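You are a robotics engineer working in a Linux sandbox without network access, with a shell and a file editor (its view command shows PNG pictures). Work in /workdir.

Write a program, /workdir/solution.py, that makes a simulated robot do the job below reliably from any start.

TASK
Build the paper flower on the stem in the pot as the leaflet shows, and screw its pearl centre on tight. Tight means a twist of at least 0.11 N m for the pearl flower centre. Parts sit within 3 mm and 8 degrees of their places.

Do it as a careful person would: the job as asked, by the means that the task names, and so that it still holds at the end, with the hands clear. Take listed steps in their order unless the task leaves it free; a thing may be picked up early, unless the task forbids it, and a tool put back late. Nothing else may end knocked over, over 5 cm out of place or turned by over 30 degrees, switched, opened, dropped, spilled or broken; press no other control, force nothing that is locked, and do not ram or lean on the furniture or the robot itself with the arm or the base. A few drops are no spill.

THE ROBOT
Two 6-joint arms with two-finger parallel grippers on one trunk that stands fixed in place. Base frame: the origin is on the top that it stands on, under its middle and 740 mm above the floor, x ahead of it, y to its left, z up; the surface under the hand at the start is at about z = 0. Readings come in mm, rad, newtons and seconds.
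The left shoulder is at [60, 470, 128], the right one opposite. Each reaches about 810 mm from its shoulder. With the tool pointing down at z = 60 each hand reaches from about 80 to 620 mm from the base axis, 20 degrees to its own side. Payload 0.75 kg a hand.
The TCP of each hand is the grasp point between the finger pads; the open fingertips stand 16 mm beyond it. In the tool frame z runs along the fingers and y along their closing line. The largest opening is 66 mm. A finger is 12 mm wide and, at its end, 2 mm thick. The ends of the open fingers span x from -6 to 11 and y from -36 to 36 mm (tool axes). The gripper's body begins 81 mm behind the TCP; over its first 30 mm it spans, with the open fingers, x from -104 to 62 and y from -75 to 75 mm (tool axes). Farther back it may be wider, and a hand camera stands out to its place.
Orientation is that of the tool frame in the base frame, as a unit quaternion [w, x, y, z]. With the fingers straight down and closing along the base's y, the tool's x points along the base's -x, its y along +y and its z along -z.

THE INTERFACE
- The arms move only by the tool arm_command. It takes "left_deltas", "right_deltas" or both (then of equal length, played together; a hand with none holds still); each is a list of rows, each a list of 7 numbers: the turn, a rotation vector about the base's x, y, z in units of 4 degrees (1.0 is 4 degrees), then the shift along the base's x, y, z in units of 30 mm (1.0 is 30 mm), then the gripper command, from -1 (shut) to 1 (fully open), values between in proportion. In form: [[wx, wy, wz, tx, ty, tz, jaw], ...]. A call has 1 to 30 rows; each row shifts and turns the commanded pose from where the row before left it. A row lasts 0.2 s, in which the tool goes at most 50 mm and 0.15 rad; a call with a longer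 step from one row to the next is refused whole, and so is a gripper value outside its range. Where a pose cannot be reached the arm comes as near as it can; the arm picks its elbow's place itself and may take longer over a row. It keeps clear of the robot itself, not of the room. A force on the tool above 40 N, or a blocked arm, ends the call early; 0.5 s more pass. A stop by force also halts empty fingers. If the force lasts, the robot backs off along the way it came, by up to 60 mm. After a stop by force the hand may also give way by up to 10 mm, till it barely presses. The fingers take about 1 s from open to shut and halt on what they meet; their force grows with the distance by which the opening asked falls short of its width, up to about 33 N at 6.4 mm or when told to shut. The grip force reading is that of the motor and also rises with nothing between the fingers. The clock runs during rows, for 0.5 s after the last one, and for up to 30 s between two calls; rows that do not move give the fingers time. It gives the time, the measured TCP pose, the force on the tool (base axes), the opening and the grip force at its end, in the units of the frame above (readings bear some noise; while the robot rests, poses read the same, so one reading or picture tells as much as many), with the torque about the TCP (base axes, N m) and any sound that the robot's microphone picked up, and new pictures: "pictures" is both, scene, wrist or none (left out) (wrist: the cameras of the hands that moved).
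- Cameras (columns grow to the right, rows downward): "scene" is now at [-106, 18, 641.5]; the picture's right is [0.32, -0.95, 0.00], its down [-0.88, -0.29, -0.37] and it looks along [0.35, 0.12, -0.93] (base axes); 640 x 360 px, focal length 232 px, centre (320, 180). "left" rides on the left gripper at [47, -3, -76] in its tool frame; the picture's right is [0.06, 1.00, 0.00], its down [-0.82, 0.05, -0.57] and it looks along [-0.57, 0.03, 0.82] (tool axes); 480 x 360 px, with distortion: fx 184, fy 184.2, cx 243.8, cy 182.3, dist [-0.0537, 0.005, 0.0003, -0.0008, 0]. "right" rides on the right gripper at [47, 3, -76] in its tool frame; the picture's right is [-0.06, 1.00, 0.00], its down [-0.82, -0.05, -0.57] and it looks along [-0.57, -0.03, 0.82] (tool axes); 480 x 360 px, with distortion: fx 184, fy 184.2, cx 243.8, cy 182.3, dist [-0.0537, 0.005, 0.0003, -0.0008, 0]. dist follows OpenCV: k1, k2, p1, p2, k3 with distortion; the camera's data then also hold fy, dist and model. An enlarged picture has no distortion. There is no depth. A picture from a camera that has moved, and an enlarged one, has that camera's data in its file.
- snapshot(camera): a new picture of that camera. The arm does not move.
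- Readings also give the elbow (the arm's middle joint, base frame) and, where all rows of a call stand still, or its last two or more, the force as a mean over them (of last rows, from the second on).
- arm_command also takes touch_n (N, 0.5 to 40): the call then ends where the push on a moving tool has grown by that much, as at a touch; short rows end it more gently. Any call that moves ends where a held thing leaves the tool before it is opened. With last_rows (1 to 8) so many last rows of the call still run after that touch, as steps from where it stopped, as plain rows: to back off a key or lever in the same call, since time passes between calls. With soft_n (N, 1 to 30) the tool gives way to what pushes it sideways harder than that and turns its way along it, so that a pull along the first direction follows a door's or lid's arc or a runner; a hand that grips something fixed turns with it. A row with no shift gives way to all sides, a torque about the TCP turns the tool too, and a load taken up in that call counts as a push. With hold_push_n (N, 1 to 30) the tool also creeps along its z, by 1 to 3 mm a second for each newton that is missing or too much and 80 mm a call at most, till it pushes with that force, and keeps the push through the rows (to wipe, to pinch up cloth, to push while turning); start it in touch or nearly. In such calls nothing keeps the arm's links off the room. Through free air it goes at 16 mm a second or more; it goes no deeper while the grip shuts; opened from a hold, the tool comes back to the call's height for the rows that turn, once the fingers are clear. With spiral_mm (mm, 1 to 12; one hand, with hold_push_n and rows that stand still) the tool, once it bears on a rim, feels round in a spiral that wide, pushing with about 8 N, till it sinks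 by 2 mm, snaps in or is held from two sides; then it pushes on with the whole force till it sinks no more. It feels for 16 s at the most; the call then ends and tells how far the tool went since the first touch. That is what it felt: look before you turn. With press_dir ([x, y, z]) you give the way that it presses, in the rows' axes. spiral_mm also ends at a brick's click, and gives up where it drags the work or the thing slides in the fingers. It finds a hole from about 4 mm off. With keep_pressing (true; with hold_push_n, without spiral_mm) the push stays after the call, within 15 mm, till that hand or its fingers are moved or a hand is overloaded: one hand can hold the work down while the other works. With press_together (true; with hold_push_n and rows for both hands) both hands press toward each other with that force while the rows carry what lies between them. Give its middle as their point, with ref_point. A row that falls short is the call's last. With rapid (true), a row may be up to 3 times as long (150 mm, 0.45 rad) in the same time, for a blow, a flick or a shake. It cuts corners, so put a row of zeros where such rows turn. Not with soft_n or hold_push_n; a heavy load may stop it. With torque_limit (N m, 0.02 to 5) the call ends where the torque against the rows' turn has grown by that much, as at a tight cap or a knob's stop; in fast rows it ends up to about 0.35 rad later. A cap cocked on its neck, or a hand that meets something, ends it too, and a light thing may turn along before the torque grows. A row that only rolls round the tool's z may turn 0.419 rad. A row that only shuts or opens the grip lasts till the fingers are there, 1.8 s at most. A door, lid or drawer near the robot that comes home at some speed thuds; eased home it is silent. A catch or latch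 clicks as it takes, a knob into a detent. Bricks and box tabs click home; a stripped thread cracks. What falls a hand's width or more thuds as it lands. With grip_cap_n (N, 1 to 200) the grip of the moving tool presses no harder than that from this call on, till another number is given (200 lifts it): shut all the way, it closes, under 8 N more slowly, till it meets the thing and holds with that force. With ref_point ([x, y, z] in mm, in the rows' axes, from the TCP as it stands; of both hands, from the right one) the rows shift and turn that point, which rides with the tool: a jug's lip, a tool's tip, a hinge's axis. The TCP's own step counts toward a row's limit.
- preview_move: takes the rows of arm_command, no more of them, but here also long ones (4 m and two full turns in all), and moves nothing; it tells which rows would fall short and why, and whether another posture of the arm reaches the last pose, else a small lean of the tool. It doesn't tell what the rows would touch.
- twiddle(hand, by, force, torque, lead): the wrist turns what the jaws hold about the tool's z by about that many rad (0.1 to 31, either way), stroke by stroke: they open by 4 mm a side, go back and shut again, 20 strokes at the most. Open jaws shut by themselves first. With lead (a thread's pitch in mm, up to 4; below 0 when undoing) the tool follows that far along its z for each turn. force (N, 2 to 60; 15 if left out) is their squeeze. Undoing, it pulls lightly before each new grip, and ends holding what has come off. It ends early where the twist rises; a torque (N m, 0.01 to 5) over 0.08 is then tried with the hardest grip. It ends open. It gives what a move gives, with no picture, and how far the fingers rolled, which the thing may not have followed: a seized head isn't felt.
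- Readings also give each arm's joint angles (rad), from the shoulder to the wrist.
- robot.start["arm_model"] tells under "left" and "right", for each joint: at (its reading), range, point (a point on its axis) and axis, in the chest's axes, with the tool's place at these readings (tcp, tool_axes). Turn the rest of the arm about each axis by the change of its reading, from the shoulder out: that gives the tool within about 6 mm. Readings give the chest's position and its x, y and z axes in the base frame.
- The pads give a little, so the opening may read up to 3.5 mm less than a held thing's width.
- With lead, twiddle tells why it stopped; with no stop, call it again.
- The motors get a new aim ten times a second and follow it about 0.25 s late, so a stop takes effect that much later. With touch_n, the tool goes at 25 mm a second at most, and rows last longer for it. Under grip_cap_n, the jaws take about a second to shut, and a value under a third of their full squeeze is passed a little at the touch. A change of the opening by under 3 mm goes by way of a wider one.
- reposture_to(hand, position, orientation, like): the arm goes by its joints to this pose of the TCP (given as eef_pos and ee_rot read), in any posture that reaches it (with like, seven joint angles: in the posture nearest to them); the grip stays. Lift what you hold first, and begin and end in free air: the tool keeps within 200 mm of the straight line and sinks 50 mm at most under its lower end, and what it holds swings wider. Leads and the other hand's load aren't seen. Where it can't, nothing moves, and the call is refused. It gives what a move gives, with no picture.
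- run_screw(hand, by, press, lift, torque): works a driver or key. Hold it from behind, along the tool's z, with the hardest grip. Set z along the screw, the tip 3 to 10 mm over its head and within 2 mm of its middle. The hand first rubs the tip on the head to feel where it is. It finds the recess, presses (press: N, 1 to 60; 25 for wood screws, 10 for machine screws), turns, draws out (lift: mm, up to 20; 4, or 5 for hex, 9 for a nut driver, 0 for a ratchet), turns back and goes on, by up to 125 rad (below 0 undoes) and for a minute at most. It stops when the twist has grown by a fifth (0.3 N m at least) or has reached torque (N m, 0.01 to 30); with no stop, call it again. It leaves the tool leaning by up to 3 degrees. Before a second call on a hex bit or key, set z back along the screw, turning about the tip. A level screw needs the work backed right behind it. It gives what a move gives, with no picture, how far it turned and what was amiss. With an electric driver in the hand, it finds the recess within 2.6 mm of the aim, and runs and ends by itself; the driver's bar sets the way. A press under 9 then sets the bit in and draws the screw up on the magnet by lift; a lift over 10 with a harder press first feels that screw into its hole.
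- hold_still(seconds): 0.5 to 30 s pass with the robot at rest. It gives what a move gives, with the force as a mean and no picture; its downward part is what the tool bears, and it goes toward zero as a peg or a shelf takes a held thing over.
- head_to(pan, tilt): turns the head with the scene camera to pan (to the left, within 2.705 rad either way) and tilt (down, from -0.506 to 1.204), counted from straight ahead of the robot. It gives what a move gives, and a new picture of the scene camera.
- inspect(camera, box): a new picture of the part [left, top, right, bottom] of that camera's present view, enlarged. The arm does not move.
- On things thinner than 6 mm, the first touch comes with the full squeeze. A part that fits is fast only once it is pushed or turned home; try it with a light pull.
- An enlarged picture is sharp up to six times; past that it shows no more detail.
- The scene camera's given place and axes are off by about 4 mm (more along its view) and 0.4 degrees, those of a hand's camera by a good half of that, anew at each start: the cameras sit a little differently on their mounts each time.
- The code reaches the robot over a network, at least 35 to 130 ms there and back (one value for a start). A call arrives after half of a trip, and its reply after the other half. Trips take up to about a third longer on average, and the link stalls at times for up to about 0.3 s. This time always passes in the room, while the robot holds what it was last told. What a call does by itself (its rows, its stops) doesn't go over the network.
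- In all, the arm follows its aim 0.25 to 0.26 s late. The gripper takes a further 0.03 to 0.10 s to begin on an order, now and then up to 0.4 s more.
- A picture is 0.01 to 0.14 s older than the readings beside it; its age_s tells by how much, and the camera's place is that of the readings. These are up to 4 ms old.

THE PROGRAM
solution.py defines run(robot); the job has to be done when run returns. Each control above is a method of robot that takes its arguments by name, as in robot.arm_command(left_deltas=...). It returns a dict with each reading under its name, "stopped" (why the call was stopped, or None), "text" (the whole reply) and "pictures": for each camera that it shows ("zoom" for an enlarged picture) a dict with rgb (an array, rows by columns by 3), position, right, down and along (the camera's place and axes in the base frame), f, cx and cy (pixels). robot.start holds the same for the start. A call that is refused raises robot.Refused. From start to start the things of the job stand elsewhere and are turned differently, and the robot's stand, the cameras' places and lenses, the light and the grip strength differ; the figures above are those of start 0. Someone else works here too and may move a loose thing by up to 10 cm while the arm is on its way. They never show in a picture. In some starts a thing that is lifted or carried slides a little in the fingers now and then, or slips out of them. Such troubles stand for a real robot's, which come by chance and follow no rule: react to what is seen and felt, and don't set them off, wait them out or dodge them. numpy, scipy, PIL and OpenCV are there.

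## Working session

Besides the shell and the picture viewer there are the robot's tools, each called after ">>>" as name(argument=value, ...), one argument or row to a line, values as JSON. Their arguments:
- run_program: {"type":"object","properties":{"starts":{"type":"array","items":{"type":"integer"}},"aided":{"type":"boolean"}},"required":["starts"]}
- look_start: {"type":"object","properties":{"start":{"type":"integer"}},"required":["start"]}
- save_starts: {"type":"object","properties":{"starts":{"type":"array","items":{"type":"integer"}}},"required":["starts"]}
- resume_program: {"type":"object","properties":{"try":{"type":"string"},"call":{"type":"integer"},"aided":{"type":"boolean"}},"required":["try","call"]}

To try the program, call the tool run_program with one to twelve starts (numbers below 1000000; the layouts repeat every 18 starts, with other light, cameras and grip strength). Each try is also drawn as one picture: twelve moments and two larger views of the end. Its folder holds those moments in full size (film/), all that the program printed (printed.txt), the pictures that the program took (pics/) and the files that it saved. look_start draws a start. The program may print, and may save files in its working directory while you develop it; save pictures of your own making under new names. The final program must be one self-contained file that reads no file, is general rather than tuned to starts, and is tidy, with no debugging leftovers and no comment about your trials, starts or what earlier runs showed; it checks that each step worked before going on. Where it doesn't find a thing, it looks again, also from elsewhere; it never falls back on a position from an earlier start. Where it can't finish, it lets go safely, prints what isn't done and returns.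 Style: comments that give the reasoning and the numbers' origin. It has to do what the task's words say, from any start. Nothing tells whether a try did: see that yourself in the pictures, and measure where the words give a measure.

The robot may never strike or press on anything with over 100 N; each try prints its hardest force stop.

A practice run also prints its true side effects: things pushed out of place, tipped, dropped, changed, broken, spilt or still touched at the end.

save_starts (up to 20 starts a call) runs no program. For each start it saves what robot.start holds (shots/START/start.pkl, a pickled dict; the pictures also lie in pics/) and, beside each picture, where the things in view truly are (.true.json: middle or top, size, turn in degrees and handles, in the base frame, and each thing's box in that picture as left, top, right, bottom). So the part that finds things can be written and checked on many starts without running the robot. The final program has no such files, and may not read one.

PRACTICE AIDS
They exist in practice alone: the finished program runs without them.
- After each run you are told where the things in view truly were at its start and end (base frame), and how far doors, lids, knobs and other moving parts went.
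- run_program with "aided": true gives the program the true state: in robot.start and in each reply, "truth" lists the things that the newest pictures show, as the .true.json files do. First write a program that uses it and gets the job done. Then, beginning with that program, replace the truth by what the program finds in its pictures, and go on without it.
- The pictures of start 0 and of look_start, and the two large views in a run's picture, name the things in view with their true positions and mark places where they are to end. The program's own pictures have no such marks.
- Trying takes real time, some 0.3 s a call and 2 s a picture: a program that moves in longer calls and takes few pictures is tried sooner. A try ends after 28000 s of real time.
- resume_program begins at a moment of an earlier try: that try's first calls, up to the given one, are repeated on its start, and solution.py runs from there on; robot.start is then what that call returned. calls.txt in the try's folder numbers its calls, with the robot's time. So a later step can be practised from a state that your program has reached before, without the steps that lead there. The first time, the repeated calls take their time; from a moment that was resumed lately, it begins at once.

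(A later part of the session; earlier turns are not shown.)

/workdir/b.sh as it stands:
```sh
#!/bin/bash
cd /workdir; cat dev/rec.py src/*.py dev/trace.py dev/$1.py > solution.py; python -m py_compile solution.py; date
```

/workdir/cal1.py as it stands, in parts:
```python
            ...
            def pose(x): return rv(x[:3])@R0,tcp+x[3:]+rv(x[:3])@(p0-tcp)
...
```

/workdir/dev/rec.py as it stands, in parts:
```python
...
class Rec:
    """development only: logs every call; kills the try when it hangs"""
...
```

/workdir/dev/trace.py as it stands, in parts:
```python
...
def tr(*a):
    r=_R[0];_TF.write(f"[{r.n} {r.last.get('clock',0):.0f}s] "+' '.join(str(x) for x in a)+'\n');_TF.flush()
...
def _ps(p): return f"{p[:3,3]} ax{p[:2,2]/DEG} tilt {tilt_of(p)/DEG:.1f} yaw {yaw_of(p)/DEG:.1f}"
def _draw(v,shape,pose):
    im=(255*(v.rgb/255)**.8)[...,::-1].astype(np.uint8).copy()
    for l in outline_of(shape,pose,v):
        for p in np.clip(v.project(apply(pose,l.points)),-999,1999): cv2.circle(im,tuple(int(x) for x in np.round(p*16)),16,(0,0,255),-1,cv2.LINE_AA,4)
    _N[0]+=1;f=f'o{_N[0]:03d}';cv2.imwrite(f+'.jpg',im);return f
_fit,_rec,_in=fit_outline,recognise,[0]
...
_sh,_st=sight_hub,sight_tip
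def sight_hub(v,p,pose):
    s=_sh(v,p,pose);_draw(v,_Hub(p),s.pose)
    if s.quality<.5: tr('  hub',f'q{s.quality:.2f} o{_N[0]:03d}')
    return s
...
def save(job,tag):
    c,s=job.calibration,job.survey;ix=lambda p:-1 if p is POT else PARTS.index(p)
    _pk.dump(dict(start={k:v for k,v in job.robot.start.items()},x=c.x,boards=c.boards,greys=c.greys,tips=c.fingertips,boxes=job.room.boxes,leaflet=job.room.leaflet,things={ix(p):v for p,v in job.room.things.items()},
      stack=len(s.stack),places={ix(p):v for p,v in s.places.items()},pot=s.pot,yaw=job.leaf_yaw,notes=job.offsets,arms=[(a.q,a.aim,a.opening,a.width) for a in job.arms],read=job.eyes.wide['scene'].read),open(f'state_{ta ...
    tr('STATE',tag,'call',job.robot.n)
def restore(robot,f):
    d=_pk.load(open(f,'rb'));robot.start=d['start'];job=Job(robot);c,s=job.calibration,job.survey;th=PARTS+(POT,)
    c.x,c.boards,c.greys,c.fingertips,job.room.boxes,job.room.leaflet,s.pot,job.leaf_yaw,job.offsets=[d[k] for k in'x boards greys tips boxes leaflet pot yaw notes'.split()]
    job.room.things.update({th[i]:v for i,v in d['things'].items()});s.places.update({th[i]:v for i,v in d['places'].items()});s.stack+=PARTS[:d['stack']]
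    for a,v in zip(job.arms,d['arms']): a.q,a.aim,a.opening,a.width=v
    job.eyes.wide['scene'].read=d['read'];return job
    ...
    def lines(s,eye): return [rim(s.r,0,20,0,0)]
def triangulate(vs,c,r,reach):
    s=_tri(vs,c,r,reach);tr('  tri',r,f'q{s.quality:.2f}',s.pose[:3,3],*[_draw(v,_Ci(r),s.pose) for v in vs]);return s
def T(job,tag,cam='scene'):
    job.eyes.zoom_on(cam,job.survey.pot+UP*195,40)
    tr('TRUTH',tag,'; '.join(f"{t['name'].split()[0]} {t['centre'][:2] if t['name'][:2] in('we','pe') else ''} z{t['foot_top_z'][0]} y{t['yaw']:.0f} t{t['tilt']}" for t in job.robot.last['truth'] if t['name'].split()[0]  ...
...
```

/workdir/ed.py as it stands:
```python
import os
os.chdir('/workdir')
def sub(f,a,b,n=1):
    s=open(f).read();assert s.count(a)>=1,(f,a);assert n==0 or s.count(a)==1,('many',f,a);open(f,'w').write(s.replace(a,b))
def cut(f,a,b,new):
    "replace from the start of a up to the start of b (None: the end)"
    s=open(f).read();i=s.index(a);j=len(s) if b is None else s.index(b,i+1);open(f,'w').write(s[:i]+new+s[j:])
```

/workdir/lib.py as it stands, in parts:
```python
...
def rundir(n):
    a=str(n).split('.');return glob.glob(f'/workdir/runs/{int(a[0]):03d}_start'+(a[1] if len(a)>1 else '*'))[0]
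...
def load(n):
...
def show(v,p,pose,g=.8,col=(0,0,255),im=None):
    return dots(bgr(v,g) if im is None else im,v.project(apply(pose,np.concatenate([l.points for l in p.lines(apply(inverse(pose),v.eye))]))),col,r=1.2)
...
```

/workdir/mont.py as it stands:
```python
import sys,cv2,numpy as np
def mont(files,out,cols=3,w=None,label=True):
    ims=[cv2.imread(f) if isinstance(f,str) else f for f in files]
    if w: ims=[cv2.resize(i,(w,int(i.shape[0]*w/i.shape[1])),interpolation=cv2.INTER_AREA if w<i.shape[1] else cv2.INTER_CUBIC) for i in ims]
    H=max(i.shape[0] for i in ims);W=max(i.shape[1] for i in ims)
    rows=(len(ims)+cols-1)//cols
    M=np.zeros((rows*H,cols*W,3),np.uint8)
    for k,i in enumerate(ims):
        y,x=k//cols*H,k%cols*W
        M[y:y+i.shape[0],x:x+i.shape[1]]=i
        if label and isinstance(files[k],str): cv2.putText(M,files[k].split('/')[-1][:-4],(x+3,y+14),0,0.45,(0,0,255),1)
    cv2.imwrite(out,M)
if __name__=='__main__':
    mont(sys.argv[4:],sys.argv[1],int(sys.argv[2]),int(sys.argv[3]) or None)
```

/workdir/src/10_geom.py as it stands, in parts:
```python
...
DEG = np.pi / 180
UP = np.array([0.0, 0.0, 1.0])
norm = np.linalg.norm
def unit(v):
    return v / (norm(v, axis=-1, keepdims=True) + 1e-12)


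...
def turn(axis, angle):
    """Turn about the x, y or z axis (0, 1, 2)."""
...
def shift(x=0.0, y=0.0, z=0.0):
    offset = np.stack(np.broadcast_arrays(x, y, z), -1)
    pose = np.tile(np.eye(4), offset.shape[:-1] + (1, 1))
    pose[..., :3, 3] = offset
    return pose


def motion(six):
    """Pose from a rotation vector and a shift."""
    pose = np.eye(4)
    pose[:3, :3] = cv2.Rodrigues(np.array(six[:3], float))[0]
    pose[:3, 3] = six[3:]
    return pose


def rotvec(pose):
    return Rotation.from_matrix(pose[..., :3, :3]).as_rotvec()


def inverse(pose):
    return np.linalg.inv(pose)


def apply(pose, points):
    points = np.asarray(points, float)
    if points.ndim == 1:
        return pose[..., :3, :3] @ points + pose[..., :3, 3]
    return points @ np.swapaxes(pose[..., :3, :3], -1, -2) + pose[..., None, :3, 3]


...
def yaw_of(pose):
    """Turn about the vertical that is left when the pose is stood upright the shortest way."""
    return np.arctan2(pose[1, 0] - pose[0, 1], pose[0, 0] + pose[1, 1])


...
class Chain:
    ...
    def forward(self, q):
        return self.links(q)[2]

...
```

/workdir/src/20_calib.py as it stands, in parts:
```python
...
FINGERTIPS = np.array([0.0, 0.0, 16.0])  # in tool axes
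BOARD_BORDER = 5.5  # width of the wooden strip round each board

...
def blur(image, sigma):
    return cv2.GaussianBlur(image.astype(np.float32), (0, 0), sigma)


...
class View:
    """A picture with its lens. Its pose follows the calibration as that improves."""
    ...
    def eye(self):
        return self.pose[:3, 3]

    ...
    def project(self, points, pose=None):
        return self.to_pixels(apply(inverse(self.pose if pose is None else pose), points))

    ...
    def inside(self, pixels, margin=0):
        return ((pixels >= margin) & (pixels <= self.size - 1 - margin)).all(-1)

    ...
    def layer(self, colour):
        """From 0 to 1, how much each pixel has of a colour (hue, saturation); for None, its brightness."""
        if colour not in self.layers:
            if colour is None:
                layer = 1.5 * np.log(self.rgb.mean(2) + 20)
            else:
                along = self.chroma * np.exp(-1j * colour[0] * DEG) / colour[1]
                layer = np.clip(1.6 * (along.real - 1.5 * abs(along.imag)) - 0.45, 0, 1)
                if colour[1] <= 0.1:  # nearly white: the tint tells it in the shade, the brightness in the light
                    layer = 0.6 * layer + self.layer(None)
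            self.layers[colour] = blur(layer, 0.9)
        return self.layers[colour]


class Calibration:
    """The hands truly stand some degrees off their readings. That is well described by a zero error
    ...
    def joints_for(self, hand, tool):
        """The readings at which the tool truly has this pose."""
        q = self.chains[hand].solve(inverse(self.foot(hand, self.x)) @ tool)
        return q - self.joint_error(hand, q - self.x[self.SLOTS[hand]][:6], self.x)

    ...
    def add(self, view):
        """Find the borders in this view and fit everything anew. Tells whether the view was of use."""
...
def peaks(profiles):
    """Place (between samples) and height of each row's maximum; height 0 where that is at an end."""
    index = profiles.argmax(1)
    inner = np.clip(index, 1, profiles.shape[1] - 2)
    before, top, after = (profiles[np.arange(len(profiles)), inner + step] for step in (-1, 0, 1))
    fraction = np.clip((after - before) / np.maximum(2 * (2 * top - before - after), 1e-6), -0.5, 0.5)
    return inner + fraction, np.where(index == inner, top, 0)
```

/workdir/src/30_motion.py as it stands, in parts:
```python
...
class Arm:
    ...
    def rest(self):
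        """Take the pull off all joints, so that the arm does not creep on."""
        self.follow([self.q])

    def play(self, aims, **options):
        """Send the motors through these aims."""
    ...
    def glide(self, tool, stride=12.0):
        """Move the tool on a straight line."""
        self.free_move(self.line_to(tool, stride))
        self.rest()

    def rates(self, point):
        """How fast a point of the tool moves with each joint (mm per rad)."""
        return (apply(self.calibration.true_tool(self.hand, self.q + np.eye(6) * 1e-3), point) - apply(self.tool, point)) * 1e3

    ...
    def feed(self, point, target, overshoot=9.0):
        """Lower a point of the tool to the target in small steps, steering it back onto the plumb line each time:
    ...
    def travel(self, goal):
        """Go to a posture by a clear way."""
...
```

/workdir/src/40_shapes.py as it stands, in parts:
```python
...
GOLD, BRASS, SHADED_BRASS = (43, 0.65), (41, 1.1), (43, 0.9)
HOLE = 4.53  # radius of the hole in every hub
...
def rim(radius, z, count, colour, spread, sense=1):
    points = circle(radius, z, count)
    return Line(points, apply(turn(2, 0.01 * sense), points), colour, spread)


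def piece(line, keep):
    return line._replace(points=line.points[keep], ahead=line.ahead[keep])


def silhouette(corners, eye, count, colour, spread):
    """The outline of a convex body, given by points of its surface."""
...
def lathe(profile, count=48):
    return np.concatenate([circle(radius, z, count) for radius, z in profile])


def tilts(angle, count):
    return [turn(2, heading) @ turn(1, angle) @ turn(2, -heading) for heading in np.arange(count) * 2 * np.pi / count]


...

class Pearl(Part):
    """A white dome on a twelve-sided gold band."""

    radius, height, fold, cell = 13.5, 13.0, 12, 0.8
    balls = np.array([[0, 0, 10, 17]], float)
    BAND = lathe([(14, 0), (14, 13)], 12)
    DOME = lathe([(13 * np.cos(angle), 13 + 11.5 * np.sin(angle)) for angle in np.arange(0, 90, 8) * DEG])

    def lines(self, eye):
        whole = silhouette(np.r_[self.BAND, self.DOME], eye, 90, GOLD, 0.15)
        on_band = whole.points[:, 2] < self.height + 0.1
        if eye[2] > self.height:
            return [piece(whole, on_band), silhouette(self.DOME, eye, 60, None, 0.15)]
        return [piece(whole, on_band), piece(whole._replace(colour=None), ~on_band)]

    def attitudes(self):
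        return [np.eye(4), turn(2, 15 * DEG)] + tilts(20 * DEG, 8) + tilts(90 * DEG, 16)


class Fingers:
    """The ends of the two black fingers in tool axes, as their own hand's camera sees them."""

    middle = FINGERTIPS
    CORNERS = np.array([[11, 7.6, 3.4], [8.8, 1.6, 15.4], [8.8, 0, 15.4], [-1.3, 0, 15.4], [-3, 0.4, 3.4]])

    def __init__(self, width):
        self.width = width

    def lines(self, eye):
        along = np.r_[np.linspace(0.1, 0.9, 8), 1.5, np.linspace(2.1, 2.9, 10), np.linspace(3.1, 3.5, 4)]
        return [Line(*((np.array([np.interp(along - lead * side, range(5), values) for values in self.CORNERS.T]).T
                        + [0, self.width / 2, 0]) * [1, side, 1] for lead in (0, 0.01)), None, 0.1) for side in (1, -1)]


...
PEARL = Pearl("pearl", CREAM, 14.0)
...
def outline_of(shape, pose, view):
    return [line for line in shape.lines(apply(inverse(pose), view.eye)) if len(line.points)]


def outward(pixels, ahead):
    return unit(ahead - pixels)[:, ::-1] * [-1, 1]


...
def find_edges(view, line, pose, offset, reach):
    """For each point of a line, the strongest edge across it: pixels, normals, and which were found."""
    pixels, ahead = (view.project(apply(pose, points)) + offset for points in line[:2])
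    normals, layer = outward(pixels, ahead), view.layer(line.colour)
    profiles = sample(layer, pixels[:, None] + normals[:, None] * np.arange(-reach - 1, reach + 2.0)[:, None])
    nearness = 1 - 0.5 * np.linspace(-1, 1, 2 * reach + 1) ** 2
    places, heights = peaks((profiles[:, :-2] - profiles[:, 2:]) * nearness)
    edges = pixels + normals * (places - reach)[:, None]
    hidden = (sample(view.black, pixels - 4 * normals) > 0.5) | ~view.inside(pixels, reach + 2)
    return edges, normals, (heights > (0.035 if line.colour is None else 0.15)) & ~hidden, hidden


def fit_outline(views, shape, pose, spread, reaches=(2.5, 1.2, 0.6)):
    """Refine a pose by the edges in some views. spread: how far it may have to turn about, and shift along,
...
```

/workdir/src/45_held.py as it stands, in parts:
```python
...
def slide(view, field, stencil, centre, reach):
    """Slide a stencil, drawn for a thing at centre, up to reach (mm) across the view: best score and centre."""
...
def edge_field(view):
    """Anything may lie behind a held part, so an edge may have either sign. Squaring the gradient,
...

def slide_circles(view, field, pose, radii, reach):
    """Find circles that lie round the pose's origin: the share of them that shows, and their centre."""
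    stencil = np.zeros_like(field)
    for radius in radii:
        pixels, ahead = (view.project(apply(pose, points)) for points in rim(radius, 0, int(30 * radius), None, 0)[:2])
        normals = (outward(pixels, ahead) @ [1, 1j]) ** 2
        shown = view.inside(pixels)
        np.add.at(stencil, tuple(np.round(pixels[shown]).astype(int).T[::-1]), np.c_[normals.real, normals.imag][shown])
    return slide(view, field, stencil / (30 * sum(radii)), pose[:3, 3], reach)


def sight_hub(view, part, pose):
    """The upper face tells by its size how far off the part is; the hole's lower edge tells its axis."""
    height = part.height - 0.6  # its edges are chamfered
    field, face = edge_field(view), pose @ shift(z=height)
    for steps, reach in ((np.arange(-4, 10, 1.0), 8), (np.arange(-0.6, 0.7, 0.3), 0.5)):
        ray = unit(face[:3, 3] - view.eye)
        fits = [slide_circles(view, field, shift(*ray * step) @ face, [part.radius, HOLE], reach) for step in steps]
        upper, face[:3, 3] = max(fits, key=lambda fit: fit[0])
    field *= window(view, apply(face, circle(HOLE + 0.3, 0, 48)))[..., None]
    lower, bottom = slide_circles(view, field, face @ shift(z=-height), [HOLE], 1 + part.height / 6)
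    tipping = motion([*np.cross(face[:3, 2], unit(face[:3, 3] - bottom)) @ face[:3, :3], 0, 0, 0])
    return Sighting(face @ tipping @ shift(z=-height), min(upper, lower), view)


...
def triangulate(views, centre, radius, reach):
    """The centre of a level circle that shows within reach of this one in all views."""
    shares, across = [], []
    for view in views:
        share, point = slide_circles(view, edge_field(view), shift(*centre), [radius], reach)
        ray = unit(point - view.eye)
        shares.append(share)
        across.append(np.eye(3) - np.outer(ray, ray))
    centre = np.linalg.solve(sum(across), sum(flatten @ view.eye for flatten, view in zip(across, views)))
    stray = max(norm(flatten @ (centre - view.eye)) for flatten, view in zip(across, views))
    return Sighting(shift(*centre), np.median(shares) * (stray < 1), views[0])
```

>>> resume_program(
  try="016_start1",
  call=340,
  aided=true,
)

```text
start 1: the program ran to its end; ended at 591 s after 90 calls; force stops 0; side effects: none; picture: runs/021_start1/film.png
truly, at the start (base frame, mm): weighted flower pot middle [238.0, -17.0, 99.0], turned -1.0 degrees; green paper leaf pair middle [452.0, -240.0, 18.0], turned -68.0 degrees; green stem sleeve middle [473.0, 9.0, 23.0], turned 54.0 degrees; teal paper calyx middle [300.0, -328.0, 12.0], turned 83.0 degrees; large purple petal ring middle [490.0, 313.0, 21.0], turned 32.0 degrees; pink petal ring middle [263.0, 135.0, 18.0], turned -114.0 degrees; small white petal ring middle [141.0, -229.0, 7.0], turned 82.0 degrees; yellow stamen ring middle [416.0, -50.0, 6.0], turned -86.0 degrees; pearl flower centre middle [107.0, -97.0, 12.0], turned 26.0 degrees; leaf board middle [343.0, -235.0, 3.0], turned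 -90.0 degrees; petal board middle [346.0, 256.0, 3.0], turned -93.0 degrees; flower leaflet middle [624.0, -20.0, 133.0], turned -91.0 degrees; orange t-shirt middle [297.0, 537.0, 40.0], its own corners (two of the hem, then the upper outer ends) [[378.0, 557.0, 11.0], [298.0, 570.0, 6.0], [224.0, 604.0, 6.0], [329.0, 459.0, 11.0]], the middle of its top edge [217.0, 499.0, 16.0], 19% lying open
truly, at the end (base frame, mm): weighted flower pot middle [238.0, -17.0, 99.0], turned -1.0 degrees; green paper leaf pair middle [239.0, -18.0, 82.0], turned 179.0 degrees; large purple petal ring middle [238.0, -17.0, 154.0], turned 89.0 degrees; pink petal ring middle [238.0, -18.0, 162.0], turned -126.0 degrees; small white petal ring middle [239.0, -15.0, 170.0], turned 72.0 degrees; yellow stamen ring middle [239.0, -17.0, 181.0], turned -97.0 degrees; pearl flower centre middle [107.0, -97.0, 12.0], turned 26.0 degrees; orange t-shirt middle [297.0, 537.0, 40.0], its own corners (two of the hem, then the upper outer ends) [[378.0, 557.0, 11.0], [298.0, 570.0, 6.0], [224.0, 604.0, 6.0], [329.0, 459.0, 11.0]], the middle of its top edge [217.0, 499.0, 16.0], 19% lying open; t-shirt tray middle [383.0, 543.0, 23.0], turned -90.0 degrees; leaf board middle [343.0, -235.0, 3.0], turned -90.0 degrees; blue t-shirt middle [467.0, 549.0, 34.0], its own corners (two of the hem, then the upper outer ends) [[514.0, 572.0, 6.0], [501.0, 512.0, 5.0], [479.0, 470.0, 5.0], [436.0, 579.0, 5.0]], the middle of its top edge [480.0, 493.0, 33.0], 19% lying open; petal board middle [346.0, 256.0, 3.0], turned -93.0 degrees; flower leaflet middle [624.0, -20.0, 133.0], turned -91.0 degrees
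```

```bash
cd /workdir && cat runs/021*/trace.txt
```

```text
[2 477s] [[-4.5  3.7 -2.  -4.  -3.  -6.5]
 [ 0.8 41.6 15.   2.5  6.5  0.5]]
[8 483s] still [-1.8 20.7  2.5 -0.8  4.8 -3. ] [236.4 -57.1 272.3] [-0.04, -0.03, 0.03]
[14 489s] still [-1.8 20.7  2.5 -0.8  2.8 -3. ] [236.6 -56.7 272.3] [-0.02, -0.07, -0.01]
[20 495s] still [-1.8 20.7  2.5 -0.8  2.8 -3. ] [236.6 -56.7 272.3] [0.0, -0.02, -0.04]
[26 501s] still [-1.8 20.7  2.5 -0.8  2.8 -3. ] [236.6 -56.7 272.3] [0.02, 0.02, -0.02]
[32 507s] step1 [ -1.8  18.7   4.5  -0.8   1.7 -11. ] [236.4 -57.  272.6] [-0.08, 0.04, 0.01]
[38 513s] step1 [-1.8 18.7  6.5 -0.8 -0.3 -7. ] [236.5 -56.8 272.1] [-0.1, 0.03, 0.05]
[44 519s] step1 [-1.8 17.7  8.5 -0.8 -0.3 -9. ] [236.3 -57.2 271.9] [-0.07, 0.04, 0.07]
[50 525s] step1 [ -1.8  17.7   8.5  -0.8  -0.3 -10. ] [236.3 -57.2 271.9] [-0.07, 0.04, 0.01]
[56 530s] step-1 [-1.8 17.7  4.5 -0.8  4.8  1. ] [236.1 -57.7 273.1] [0.06, 0.03, -0.01]
[62 536s] step-1 [-1.8 17.7  2.5  1.3  4.8 -0. ] [235.9 -57.3 273.6] [0.23, -0.06, 0.0]
[68 542s] step-1 [-1.8 18.7 -0.5  1.3  6.8  3. ] [235.9 -57.2 274.1] [-0.06, 0.04, 0.0]
[74 548s] step-1 [-1.8 18.7 -0.5 -0.8  6.8 -3. ] [236.3 -57.4 274.1] [-0.19, 0.05, -0.01]
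[75 552s] long [-1.8 18.7  4.5  1.3 -0.3 -7. ] [236.2 -56.5 272.6] [-0.24, 0.11, 0.01]
[76 556s] long [-1.8 18.7  6.5 -2.7  2.8 -2. ] [236.6 -57.5 272. ] [-0.09, -0.03, -0.03]
[77 560s] long [ -1.8  17.7   8.5   3.2  -0.3 -11. ] [235.6 -56.9 271.9] [0.08, -0.09, 0.02]
[78 563s] long [-1.8 17.7  9.5 -2.7 -0.3  0. ] [236.7 -57.4 271.6] [0.05, 0.01, 0.0]
[79 567s] long [ -1.8  17.7   4.5   1.3   2.8 -13. ] [235.9 -57.2 273.1] [-0.06, 0.09, 0.05]
[80 571s] long [-1.8 17.7  2.5  1.3  1.7  0. ] [236.1 -56.8 273.7] [-0.17, 0.17, -0.04]
[81 575s] long [ -1.8  17.7   2.5   3.2  -0.3 -11. ] [235.9 -56.2 273.7] [0.1, -0.09, 0.0]
[82 578s] long [-0.8 17.7  1.5  1.3  6.8  2. ] [235.3 -57.4 273.9] [0.17, -0.05, 0.01]
[83 580s] set_opening 0 -> 0.0 22.6N
[83 580s] jaw [-0.8 17.7 -0.5  1.3  8.8  0. ] [235.3 -57.6 274.5] [0.25, -0.06, 0.01]
[84 582s] set_opening 40 -> 40.0 0.1N
[84 582s] jaw [-0.8 17.7  2.5 -0.8  1.7  0. ] [236.  -56.7 273.7] [0.21, -0.01, 0.03]
[85 583s] set_opening 0 -> 0.0 25.5N
[85 583s] jaw [-0.8 17.7  2.5 -0.8  1.7  0. ] [236.  -56.7 273.7] [0.08, 0.0, 0.03]
[86 585s] set_opening 40 -> 40.0 0.1N
[86 585s] jaw [-0.8 17.7  2.5 -0.8  1.7  0. ] [236.  -56.7 273.7] [0.12, 0.04, 0.01]
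[87 586s] set_opening 0 -> 0.0 25.2N
[87 586s] jaw [-0.8 17.7  2.5 -2.7  1.7  0. ] [236.4 -56.9 273.7] [0.14, 0.03, 0.0]
[88 588s] set_opening 40 -> 40.0 0.1N
[88 588s] jaw [-0.8 17.7  2.5 -2.7  2.8  0. ] [236.3 -57.1 273.7] [0.24, -0.06, 0.04]
[89 589s] set_opening 0 -> 0.0 24.9N
[89 589s] jaw [-0.8 17.7  2.5 -2.7  2.8  0. ] [236.3 -57.1 273.7] [0.09, 0.04, 0.06]
[90 590s] set_opening 40 -> 40.0 0.1N
[90 590s] jaw [-0.8 17.7  4.5 -2.7 -0.3  0. ] [236.5 -56.7 273.1] [-0.09, -0.03, 0.03]
[90 590s] clock: 590.5
left_eef_pos: [246.3, 480.5, 300.3]
left_ee_rot: [0.128, 0.001, 0.992, 0.002]
left_force: [0.5, -0.2, -0.2]
left_mean force: [-0.02, -0.15, 0.07]
left_wrist_torque: [-0.03, 0.03, 0.03]
left_gripper_width: 36.3
left_grip_force: 0.2
left_joint angles: [-0.072, -0.7, 0.0, 1.939, 0.014, 1.646, -0.072]
left_elbow: [-87.1, 460.2, 396.1]
right_eef_pos: [236.7, -52.6, 273.8]
right_ee_rot: [0.023, -0.534, 0.845, -0.002]
right_force: [2.0, 4.4, 2.6]
right_mean force: [2.11, 4.98, 3.55]
right_wrist_torque: [-0.09, -0.03, 0.03]
right_gripper_width: 40.0
right_grip_force: 0.1
right_joint angles: [1.183, 0.346, 0.0, 0.944, -0.03, 1.817, 0.047]
right_elbow: [120.1, -324.0, 390.1]
right joints allow a turn about the tool's z of: [2.967, -2.967]
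chest position: [0.0, -0.1, 127.8]
chest axes: [[1.0, 0.0, 0.0], [0.0, 1.0, 0.0], [0.0, 0.0, 1.0]]
head pan, tilt: [0.0, 1.049]
```

```bash
cd /workdir && cat >> lib.py <<'E'
def resumed(n,base):
    L=load(n);d=pickle.load(open(sorted(glob.glob(rundir(base)+'/state_*.pkl'))[-1],'rb'));cal=Calibration(d['start'])
    cal.x,cal.boards,cal.greys,cal.fingertips=d['x'],d['boards'],d['greys'],d['tips'];return L,cal
def zooms(L,cal,cam=None):
    return [(View(r['pictures']['zoom'],kw['camera'],cal),{t['name'].split()[0]:t for t in r.get('truth',[])},r['pictures']['zoom']['file']) for k,kw,r in L if k=='inspect' and cam in(None,kw['camera'])]
E
cat > /tmp/e.py <<'E'
from ed import *
sub('src/20_calib.py','''        """From 0 to 1, how much each pixel has of a colour (hue, saturation); for None, its brightness."""
        if colour not in self.layers:
            if colour is None:
''','''        """From 0 to 1, how much each pixel has of a colour (hue, saturation); for None, its brightness."""
        if colour not in self.layers:
            if colour == ANY:
                layer = blur(np.log(self.rgb + 25), 1.2)
            elif colour is None:
''')
sub('src/20_calib.py','''BOARD_BORDER = 5.5''','''ANY = "any"  # stands for a colour where all that is known is that it differs from its neighbour's
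BOARD_BORDER = 5.5''')
sub('src/40_shapes.py','''    places, heights = peaks((profiles[:, :-2] - profiles[:, 2:]) * nearness)
''','''    drops = profiles[:, :-2] - profiles[:, 2:]
    places, heights = peaks((norm(drops, axis=2) if line.colour == ANY else drops) * nearness)
''')
sub('src/40_shapes.py','(0.035 if line.colour is None else 0.15)','(0.035 if line.colour in (None, ANY) else 0.15)')
E
./py /tmp/e.py; cat > /tmp/p.py <<'E'
from lib import *
from scipy.optimize import least_squares
def slide_lines(view, field, pose, lines, reach):
    stencil = np.zeros_like(field)
    pixels, ahead = (view.project(apply(pose, np.concatenate(points))) for points in list(zip(*lines))[:2])
    normals, shown = (outward(pixels, ahead) @ [1, 1j]) ** 2, view.inside(pixels)
    np.add.at(stencil, tuple(np.round(pixels[shown]).astype(int).T[::-1]), np.c_[normals.real, normals.imag][shown])
    return slide(view, field, stencil / len(pixels), pose[:3, 3], reach)
class CP:
    middle=UP*10
    def __init__(s,p=(13,13,11.5,14,13,13.9)): s.p=p;s.dome=lathe([(p[0]*np.cos(a),p[1]+p[2]*np.sin(a)) for a in np.arange(0,90,4)*DEG],96);s.band=lathe([(p[3],0),(p[3],p[4])],12)
    def lines(s,eye):
        w=silhouette(np.r_[s.band,s.dome],eye,120,ANY,.1)
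        return [silhouette(s.dome,eye,100,ANY,.1),piece(w,w.points[:,2]<s.p[4]+.01)]
L,cal=resumed('20.1','16.1');Z=zooms(L,cal)
ims=[]
for v,T,f in Z[:12]:
    t=T['pearl'];pose=shift(*t['centre'][:2],t['centre'][2]-12.3);sh=CP();F=edge_field(v)
    ray=unit(pose[:3,3]+UP*13-v.eye);l=sh.lines(apply(inverse(pose),v.eye))[:1]
    q,c=max((slide_lines(v,F,shift(*ray*s)@pose,l,8) for s in np.arange(-4,4.1,1)),key=lambda x:x[0])
    fits=[fit_outline([v],sh,shift(*c)@turn(2,y*DEG),[.03,.03,.1,1,1,1.5],(.8,.5,.3)) for y in (0,10,20)]
    b=max(fits,key=lambda f:f.quality)
    print(v.camera,t['centre'],t['yaw']%30,t['tilt'],'q%.2f'%q,c,'|',apply(b.pose,UP*12.3),b.pose[:2,2]/DEG,['%.2f %.1f'%(f.quality,yaw_of(f.pose)/DEG%30) for f in fits])
    ims.append(f'/tmp/p{len(ims)}.png');cv2.imwrite(ims[-1],show(v,sh,b.pose))
os.system('./py mont.py /tmp/m.png 3 640 '+' '.join(ims[:6]))
E
./py /tmp/p.py
```

```text
right [239.0, -17.0, 207.0] 24.0 0 q0.93 [237.45 -16.16 193.29] | [238.59 -16.28 207.09] [-1.91  0.06] ['0.86 27.1', '0.81 13.5', '0.88 22.2']
left [238.0, -17.0, 206.0] 24.0 0 q0.32 [235.09 -20.19 193.04] | [236.42 -18.17 205.47] [-2.56 -0.5 ] ['0.63 0.1', '0.67 13.7', '0.62 28.2']
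right [238.0, -17.0, 206.0] 24.0 0 q0.93 [237.57 -16.07 192.71] | [238.38 -16.17 206.18] [-1.98 -0.05] ['0.91 25.5', '0.78 9.6', '0.91 21.4']
left [247.0, -15.0, 208.0] 25.0 3 q0.53 [244.38 -18.11 194.79] | [249.56 -10.82 209.3 ] [-0.2  -3.94] ['0.74 25.0', '0.77 19.1', '0.77 19.5']
right [237.0, -8.0, 206.0] 26.0 0 q0.70 [235.06  -7.13 191.34] | [236.18  -7.38 205.05] [-2.81  0.69] ['0.92 27.8', '0.74 17.8', '0.87 25.1']
left [247.0, -10.0, 207.0] 24.0 4 q0.58 [242.49 -13.26 194.29] | [247.14  -8.21 208.07] [-0.1  -3.25] ['0.75 29.0', '0.69 15.7', '0.74 26.9']
right [238.0, -1.0, 205.0] 6.0 0 q0.77 [235.44  -0.82 189.6 ] | [236.92  -1.04 204.39] [-2.65  0.31] ['0.81 3.1', '0.85 7.7', '0.76 21.0']
left [248.0, -2.0, 207.0] 9.0 3 q0.56 [246.15  -4.27 193.98] | [249.77   0.68 208.09] [ 0.27 -2.55] ['0.70 8.1', '0.68 7.8', '0.70 8.3']
right [238.0, 2.0, 205.0] 14.0 0 q0.75 [237.06   2.27 190.9 ] | [237.63   2.19 204.32] [-2.31 -0.09] ['0.79 25.0', '0.86 13.7', '0.83 14.5']
left [252.0, 13.0, 207.0] 5.0 5 q0.90 [251.69  12.64 195.29] | [253.11  14.24 208.38] [2.79 0.77] ['0.77 6.7', '0.76 4.9', '0.77 7.6']
left [250.0, 12.0, 207.0] 5.0 4 q0.90 [249.17  11.97 194.85] | [250.72  13.56 208.  ] [2.15 0.67] ['0.73 7.7', '0.73 4.4', '0.75 4.7']
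left [249.0, 13.0, 207.0] 5.0 4 q0.91 [247.96  12.19 194.63] | [249.61  13.9  207.81] [2.16 0.61] ['0.75 6.3', '0.75 4.0', '0.77 5.3']
```

View /tmp/m.png

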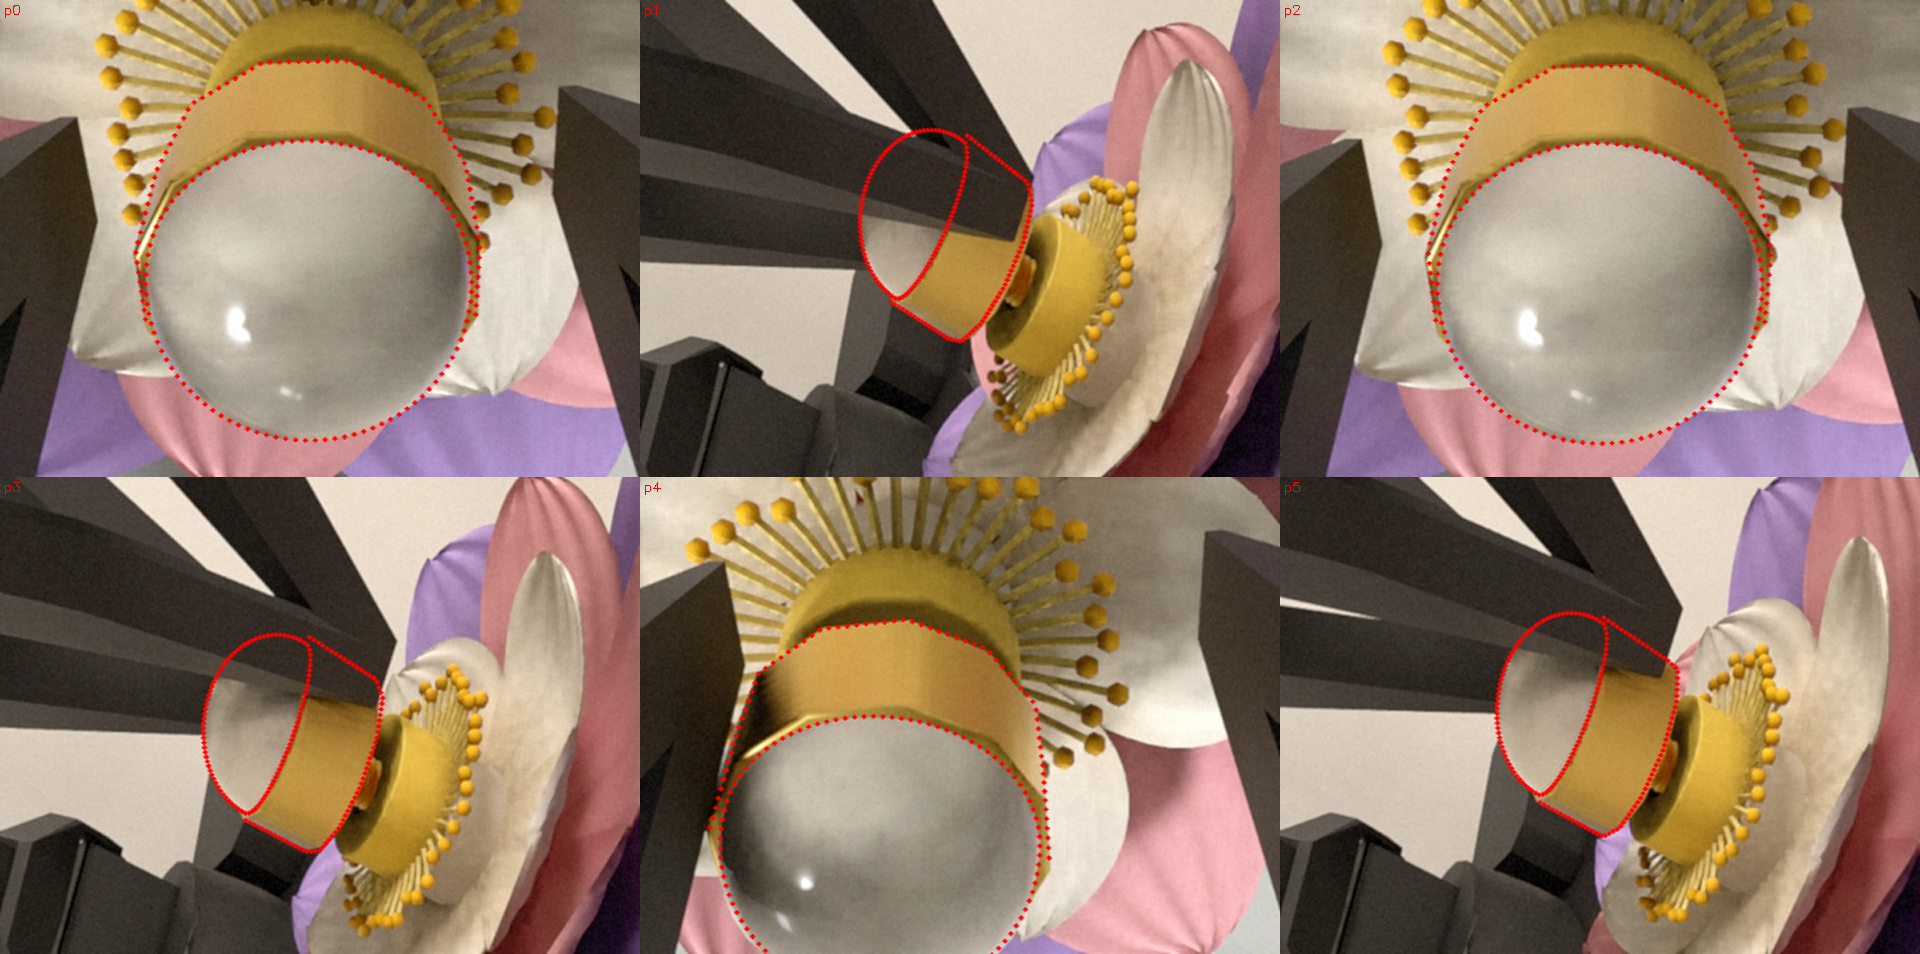

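```bash
cd /workdir && cat > /tmp/p2.py <<'E'
exec(open('/tmp/p.py').read().split("L,cal=resumed")[0])
class CP:
    middle=UP*10
    def __init__(s,p): s.p=p;s.dome=lathe([(p[0]*np.cos(a),p[1]+p[2]*np.sin(a)) for a in np.arange(0,90,4)*DEG],96);s.band=lathe([(14-p[3],0),(14,p[3]),(14,p[4])],12)
    def lines(s,eye):
        w=silhouette(np.r_[s.band,s.dome],eye,120,ANY,.1)
        return [silhouette(s.dome,eye,100,ANY,.1),piece(w,w.points[:,2]<s.p[4]+.01)]
L,cal=resumed('20.1','16.1');Z=zooms(L,cal);Z=[Z[i] for i in(0,2,4,6,8,9,12)]
L,cal=resumed('18.1','16.1');Z2=zooms(L,cal);print([(v.camera,f[-12:]) for v,T,f in Z2]);Z+=[Z2[2],Z2[7]]
p=np.array([13,13,11.5,.7,12.3]);P=[]
for v,T,f in Z:
    t=T['pearl'];pose=shift(*t['centre'][:2],t['centre'][2]-12.3);sh=CP(p);F=edge_field(v)
    ray=unit(pose[:3,3]+UP*13-v.eye);l=sh.lines(apply(inverse(pose),v.eye))[:1]
    q,c=max((slide_lines(v,F,shift(*ray*s)@pose,l,8) for s in np.arange(-4,4.1,1)),key=lambda x:x[0])
    P.append(fit_outline([v],sh,shift(*c)@turn(2,t['yaw']*DEG),[.03,.03,.1,1,1,1.5],(.8,.5,.3)).pose)
def dist(poly,e):
    a=poly;b=np.roll(poly,-1,0);n=unit((b-a)[:,::-1]*[-1,1]);n*=np.sign(((a-a.mean(0))*n).sum(1))[:,None]
    return ((e[:,None]-a)*n).sum(-1).max(1)
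def hull(px): return px[cv2.convexHull(px.astype(np.float32),returnPoints=False)[:,0]]
for it in range(2):
    E=[]
    for (v,T,f),pose in zip(Z,P):
        E.append([(lambda r:r[0][r[2]])(find_edges(v,l,pose,0,4)) for l in outline_of(CP(p),pose,v)])
    def res(x):
        sh=CP(x[:5]);R=[]
        for (v,T,f),pose,e,y in zip(Z,P,E,x[5:].reshape(-1,6)):
            po=pose@motion(y);R+=[dist(hull(v.project(apply(po,sh.dome))),e[0]),dist(hull(v.project(apply(po,np.r_[sh.band,sh.dome]))),e[1])]
            if v.camera=='right': R.append(np.repeat(po[:2,2]/(.5*DEG),10))
        return np.concatenate(R)
    r=least_squares(res,np.r_[p,np.zeros(6*len(Z))],loss='cauchy',f_scale=.7,x_scale=np.r_[[1]*5,[.05,.05,.05,1,1,1]*len(Z)],max_nfev=15,diff_step=None);p=r.x[:5];P=[a@motion(y) for a,y in zip(P,r.x[5:].reshape(-1,6))]
    print(p,np.median(abs(r.fun)))
for (v,T,f),pose in zip(Z,P):
    b=fit_outline([v],CP(p),pose,[.03,.03,.1,1,1,1.5],(.8,.5,.3))
    print(v.camera,T['pearl']['centre'],apply(b.pose,UP*12.3),b.pose[:2,2]/DEG,b.quality,T['pearl']['yaw']%30,yaw_of(b.pose)/DEG%30)
E
./py /tmp/p2.py
```

```text
[('scene', '384_zoom.png'), ('right', '386_zoom.png'), ('right', '389_zoom.png'), ('right', '396_zoom.png'), ('right', '399_zoom.png'), ('right', '402_zoom.png'), ('right', '403_zoom.png'), ('left', '408_zoom.png'), ('left', '434_zoom.png'), ('left', '436_zoom.png'), ('left', '439_zoom.png')]
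[12.78 13.72 10.92  0.42 12.96] 0.33173800894978545
[12.78 14.23 11.02  0.84 13.76] 0.2657751593423163
right [239.0, -17.0, 207.0] [239.09 -16.26 206.88] [0.01 0.14] 0.88 24.0 22.79736451731253
right [238.0, -17.0, 206.0] [238.9  -16.13 206.06] [-0.03  0.07] 0.8857142857142857 24.0 22.32666651451244
right [237.0, -8.0, 206.0] [236.77  -7.42 204.93] [-0.65  0.21] 0.8768115942028986 26.0 26.13904090447491
right [238.0, -1.0, 205.0] [237.86  -1.04 205.08] [-0.29 -0.16] 0.7947019867549668 6.0 5.652200178568007
right [238.0, 2.0, 205.0] [238.1    2.17 204.03] [-0.26 -0.07] 0.8456375838926175 14.0 13.768126558545873
left [252.0, 13.0, 207.0] [252.89  14.15 207.55] [4.41 2.54] 0.9655172413793104 5.0 5.803188387314634
left [238.0, 12.0, 206.0] [238.14  13.08 205.88] [0.48 2.96] 0.8851351351351351 6.0 4.98884707851893
right [107.0, -97.0, 12.0] [105.71 -97.06  12.81] [0.08 0.13] 0.9712643678160919 26.0 26.043703594130434
left [239.0, -17.0, 221.0] [237.6  -16.82 220.53] [-0.71  0.17] 0.8205128205128205 24.0 25.272700482949745
```

```bash
cd /workdir && cat > /tmp/e.py <<'E'
from ed import *
cut('src/40_shapes.py','class Pearl(Part):','class Fingers:','''class Pearl(Part):
    """A white dome on a twelve-sided gold band. Its y runs across two of the flats."""

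    radius, height, fold, cell = 13.5, 13.6, 12, 0.8
    balls = np.array([[0, 0, 10, 17]], float)
    BAND = apply(turn(2, 15 * DEG), lathe([(13.2, 0), (14, 0.8), (14, height)], 12))
    DOME = lathe([(12.8 * np.cos(angle), 14.2 + 11 * np.sin(angle)) for angle in np.arange(0, 90, 6) * DEG], 64)

    def lines(self, eye):
        whole = silhouette(np.r_[self.BAND, self.DOME], eye, 110, GOLD, 0.12)
        on_band = whole.points[:, 2] < self.height + 0.1
        if eye[2] > self.height:
            return [piece(whole, on_band), silhouette(self.DOME, eye, 90, None, 0.12)]
        return [piece(whole, on_band), piece(whole._replace(colour=None), ~on_band)]

    def attitudes(self):
        return [np.eye(4), turn(2, 15 * DEG)] + tilts(20 * DEG, 8) + tilts(90 * DEG, 16)


class Uncoloured:
    """A shape against a background that may have any colour, also its own."""

    def __init__(self, shape):
        self.shape, self.middle = shape, shape.middle

    def lines(self, eye):
        return [line._replace(colour=ANY) for line in self.shape.lines(eye)]


''')
cut('src/45_held.py','def slide_circles(','def sight_hub(','''def slide_lines(view, field, pose, lines, reach):
    """Find these lines near their pose: the share of them that shows, and the pose's origin there."""
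    pixels, ahead = (view.project(apply(pose, np.concatenate(points))) for points in list(zip(*lines))[:2])
    normals, shown = (outward(pixels, ahead) @ [1, 1j]) ** 2, view.inside(pixels)
    stencil = np.zeros_like(field)
    np.add.at(stencil, tuple(np.round(pixels[shown]).astype(int).T[::-1]), np.c_[normals.real, normals.imag][shown])
    return slide(view, field, stencil / len(pixels), pose[:3, 3], reach)


def slide_in_depth(view, field, pose, lines, depths, reach):
    """The same, trying them so much farther from the eye: their size tells how far off they are."""
    ray = unit(pose[:3, 3] - view.eye)
    return max((slide_lines(view, field, shift(*ray * depth) @ pose, lines, reach) for depth in depths),
               key=lambda fit: fit[0])


def circles(*radii):
    return [rim(radius, 0, int(30 * radius), ANY, 0) for radius in radii]


''')
cut('src/45_held.py','    for steps, reach in ((np.arange(-4','    field *= window','''    for depths, reach in ((np.arange(-4, 10, 1.0), 8), (np.arange(-0.6, 0.7, 0.3), 0.5)):
        upper, face[:3, 3] = slide_in_depth(view, field, face, circles(part.radius, HOLE), depths, reach)
''')
sub('src/45_held.py','slide_circles(view, field, face @ shift(z=-height), [HOLE], 1','slide_lines(view, field, face @ shift(z=-height), circles(HOLE), 1')
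sub('src/45_held.py','slide_circles(view, edge_field(view), shift(*centre), [radius], reach)','slide_lines(view, edge_field(view), shift(*centre), circles(radius), reach)')
sub('src/45_held.py','def triangulate(','''def sight_pearl(view, pose, reach):
    """The pearl from close by. Its dome tells where it is; its band, how it leans and is turned."""
    dome = outline_of(PEARL, pose, view)[-1:]
    _, origin = slide_in_depth(view, edge_field(view), pose, dome, np.arange(-7.5, 8, 1.5), reach)
    pose = shift(*origin - pose[:3, 3]) @ pose
    fits = [fit_outline([view], Uncoloured(PEARL), pose @ turn(2, yaw), [0.05, 0.05, 0.1, 1, 1, 1.5], (1.2, 0.6, 0.3))
            for yaw in np.array([0, -10, 10]) * DEG]
    return max(fits, key=lambda fit: fit.quality)


def triangulate(''')
sub('dev/trace.py','def T(job','''_sp=sight_pearl
def sight_pearl(v,pose,*a,**k):
    _in[0]=1;s=_sp(v,pose,*a,**k);_in[0]=0;tr('  pearl',f'q{s.quality:.2f}',_ps(s.pose),'moved',(s.pose-pose)[:3,3],_draw(v,PEARL,s.pose));return s
def T(job''')
E
./py /tmp/e.py; cat > dev/t10.py <<'E'
def run(robot):
    robot=_R[0]=Rec(robot,600);job=restore(robot,'/workdir/runs/016_start1/state_7.pkl');sv=job.survey;arm=job.arms[1]
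    arm.opening=0;D=[];KP=np.array([120,120,120,12,12,12.])
    for lean,head in((40,-100),(40,-40)):
        t=shift(340,-220,6)@turn(2,head*DEG)@turn(1,lean*DEG)@turn(0,np.pi)@turn(2,np.pi)@shift(z=-16)
        arm.travel(arm.joints_for(shift(z=40)@t));arm.glide(shift(z=6)@t,4);arm.feed(FINGERTIPS,apply(t,FINGERTIPS)-UP*10,3)
        a0=arm.aim.copy()
        for F in ([0,0,-3],[0,0,-6],[0,0,-9],[0,0,-12],[3,0,-12],[0,3,-12],[-3,0,-12],[0,-3,-12],[0,0,-8],[0,0,-4],[0,0,0]):
            r=arm.play([a0+arm.rates(FINGERTIPS)@F/1000/KP]*3);r=arm.play([arm.aim]*10)
            q=arm.q;ch=arm.chain;t0=ch.forward(q);ts=ch.forward(q+np.eye(6)*1e-4);J=np.c_[(ts[:,:3,3]-t0[:3,3])/1e3,rotvec(ts@inverse(t0))]/1e-4
            tau=J@np.r_[r['right_mean force'],r['right_wrist_torque']];D.append(np.r_[arm.aim-q,tau]);tr(F,r['right_mean force'],r['right_wrist_torque'],(arm.aim-q)*1000,np.round(tau,2).tolist(),apply(arm.tool,FINGERTIPS))
        arm.rest();arm.glide(shift(z=50)@t)
    np.save('kp.npy',D)
E
./b.sh t10; ./py - <<'E'
import json,glob,numpy as np
for s in range(18):
    for f in glob.glob(f'/workdir/shots/{s}/pics/*scene.true.json'):
        T=json.load(open(f));T=T if isinstance(T,list) else T.get('things',T)
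        d={t['name'].split()[0]:t for t in T}
        p=np.array(d['weighted']['centre'][:2]);e=d.get('pearl')
        print(s,p,[int(np.hypot(*(p-[60,y]))) for y in(470,-470)],e and (e['centre'],[int(np.hypot(*(np.array(e['centre'][:2])-[60,y]))) for y in(470,-470)]))
E
```

```text
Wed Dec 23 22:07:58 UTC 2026
0 [301.   4.] [524, 531] ([116.0, -244.0, 12.0], [716, 232])
1 [238. -17.] [518, 486] ([107.0, -97.0, 12.0], [568, 375])
2 [399.   8.] [573, 586] ([169.0, 5.0, 12.0], [477, 487])
3 [187.  22.] [465, 508] ([135.0, -146.0, 12.0], [620, 332])
4 [266. -13.] [525, 501] ([137.0, -19.0, 12.0], [495, 457])
5 [259.  -2.] [512, 508] ([329.0, -225.0, 18.0], [745, 363])
6 [384.   8.] [564, 577] ([448.0, -281.0, 18.0], [845, 431])
7 [210.  20.] [474, 512] ([100.0, -259.0, 12.0], [730, 214])
8 [371.  -6.] [568, 558] ([63.0, -244.0, 12.0], [714, 226])
9 [390.   7.] [568, 580] ([189.0, -294.0, 16.0], [774, 218])
10 [284. -74.] [588, 454] ([408.0, -107.0, 12.0], [673, 502])
11 [249.  -2.] [508, 504] ([91.0, -4.0, 12.0], [475, 467])
12 [266.   9.] [504, 521] ([125.0, -364.0, 12.0], [836, 124])
13 [240.   1.] [502, 504] ([196.0, -366.0, 17.0], [846, 171])
14 [215. -82.] [573, 417] ([406.0, -225.0, 18.0], [776, 423])
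15 [372. -96.] [646, 487] ([131.0, -63.0, 12.0], [537, 413])
16 [288.   5.] [517, 526] ([247.0, -193.0, 18.0], [688, 334])
17 [201. -75.] [562, 419] ([52.0, -279.0, 12.0], [749, 191])
```

>>> resume_program(
  try="016_start1",
  call=340,
  aided=true,
)

```text
start 1: the program ran to its end; ended at 590 s after 71 calls; force stops 8, the hardest at 63 N; side effects: none; picture: runs/022_start1/film.png
truly, at the start (base frame, mm): weighted flower pot middle [238.0, -17.0, 99.0], turned -1.0 degrees; green paper leaf pair middle [452.0, -240.0, 18.0], turned -68.0 degrees; green stem sleeve middle [473.0, 9.0, 23.0], turned 54.0 degrees; teal paper calyx middle [300.0, -328.0, 12.0], turned 83.0 degrees; large purple petal ring middle [490.0, 313.0, 21.0], turned 32.0 degrees; pink petal ring middle [263.0, 135.0, 18.0], turned -114.0 degrees; small white petal ring middle [141.0, -229.0, 7.0], turned 82.0 degrees; yellow stamen ring middle [416.0, -50.0, 6.0], turned -86.0 degrees; pearl flower centre middle [107.0, -97.0, 12.0], turned 26.0 degrees; leaf board middle [343.0, -235.0, 3.0], turned -90.0 degrees; petal board middle [346.0, 256.0, 3.0], turned -93.0 degrees; flower leaflet middle [624.0, -20.0, 133.0], turned -91.0 degrees; orange t-shirt middle [297.0, 537.0, 40.0], its own corners (two of the hem, then the upper outer ends) [[378.0, 557.0, 11.0], [298.0, 570.0, 6.0], [224.0, 604.0, 6.0], [329.0, 459.0, 11.0]], the middle of its top edge [217.0, 499.0, 16.0], 19% lying open
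truly, at the end (base frame, mm): weighted flower pot middle [238.0, -17.0, 99.0], turned -1.0 degrees; green paper leaf pair middle [239.0, -18.0, 82.0], turned 179.0 degrees; large purple petal ring middle [238.0, -17.0, 154.0], turned 89.0 degrees; pink petal ring middle [238.0, -18.0, 162.0], turned -126.0 degrees; small white petal ring middle [239.0, -15.0, 170.0], turned 72.0 degrees; yellow stamen ring middle [239.0, -17.0, 181.0], turned -97.0 degrees; pearl flower centre middle [107.0, -97.0, 12.0], turned 26.0 degrees; leaf board middle [345.0, -235.0, 3.0], turned -90.0 degrees; orange t-shirt middle [297.0, 537.0, 40.0], its own corners (two of the hem, then the upper outer ends) [[378.0, 557.0, 11.0], [298.0, 570.0, 6.0], [224.0, 604.0, 6.0], [329.0, 459.0, 11.0]], the middle of its top edge [217.0, 499.0, 16.0], 19% lying open; t-shirt tray middle [383.0, 543.0, 23.0], turned -90.0 degrees; flower leaflet middle [624.0, -20.0, 133.0], turned -91.0 degrees; blue t-shirt middle [467.0, 549.0, 34.0], its own corners (two of the hem, then the upper outer ends) [[514.0, 572.0, 6.0], [501.0, 512.0, 5.0], [479.0, 470.0, 5.0], [436.0, 579.0, 5.0]], the middle of its top edge [480.0, 493.0, 33.0], 19% lying open; petal board middle [346.0, 256.0, 3.0], turned -93.0 degrees
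```

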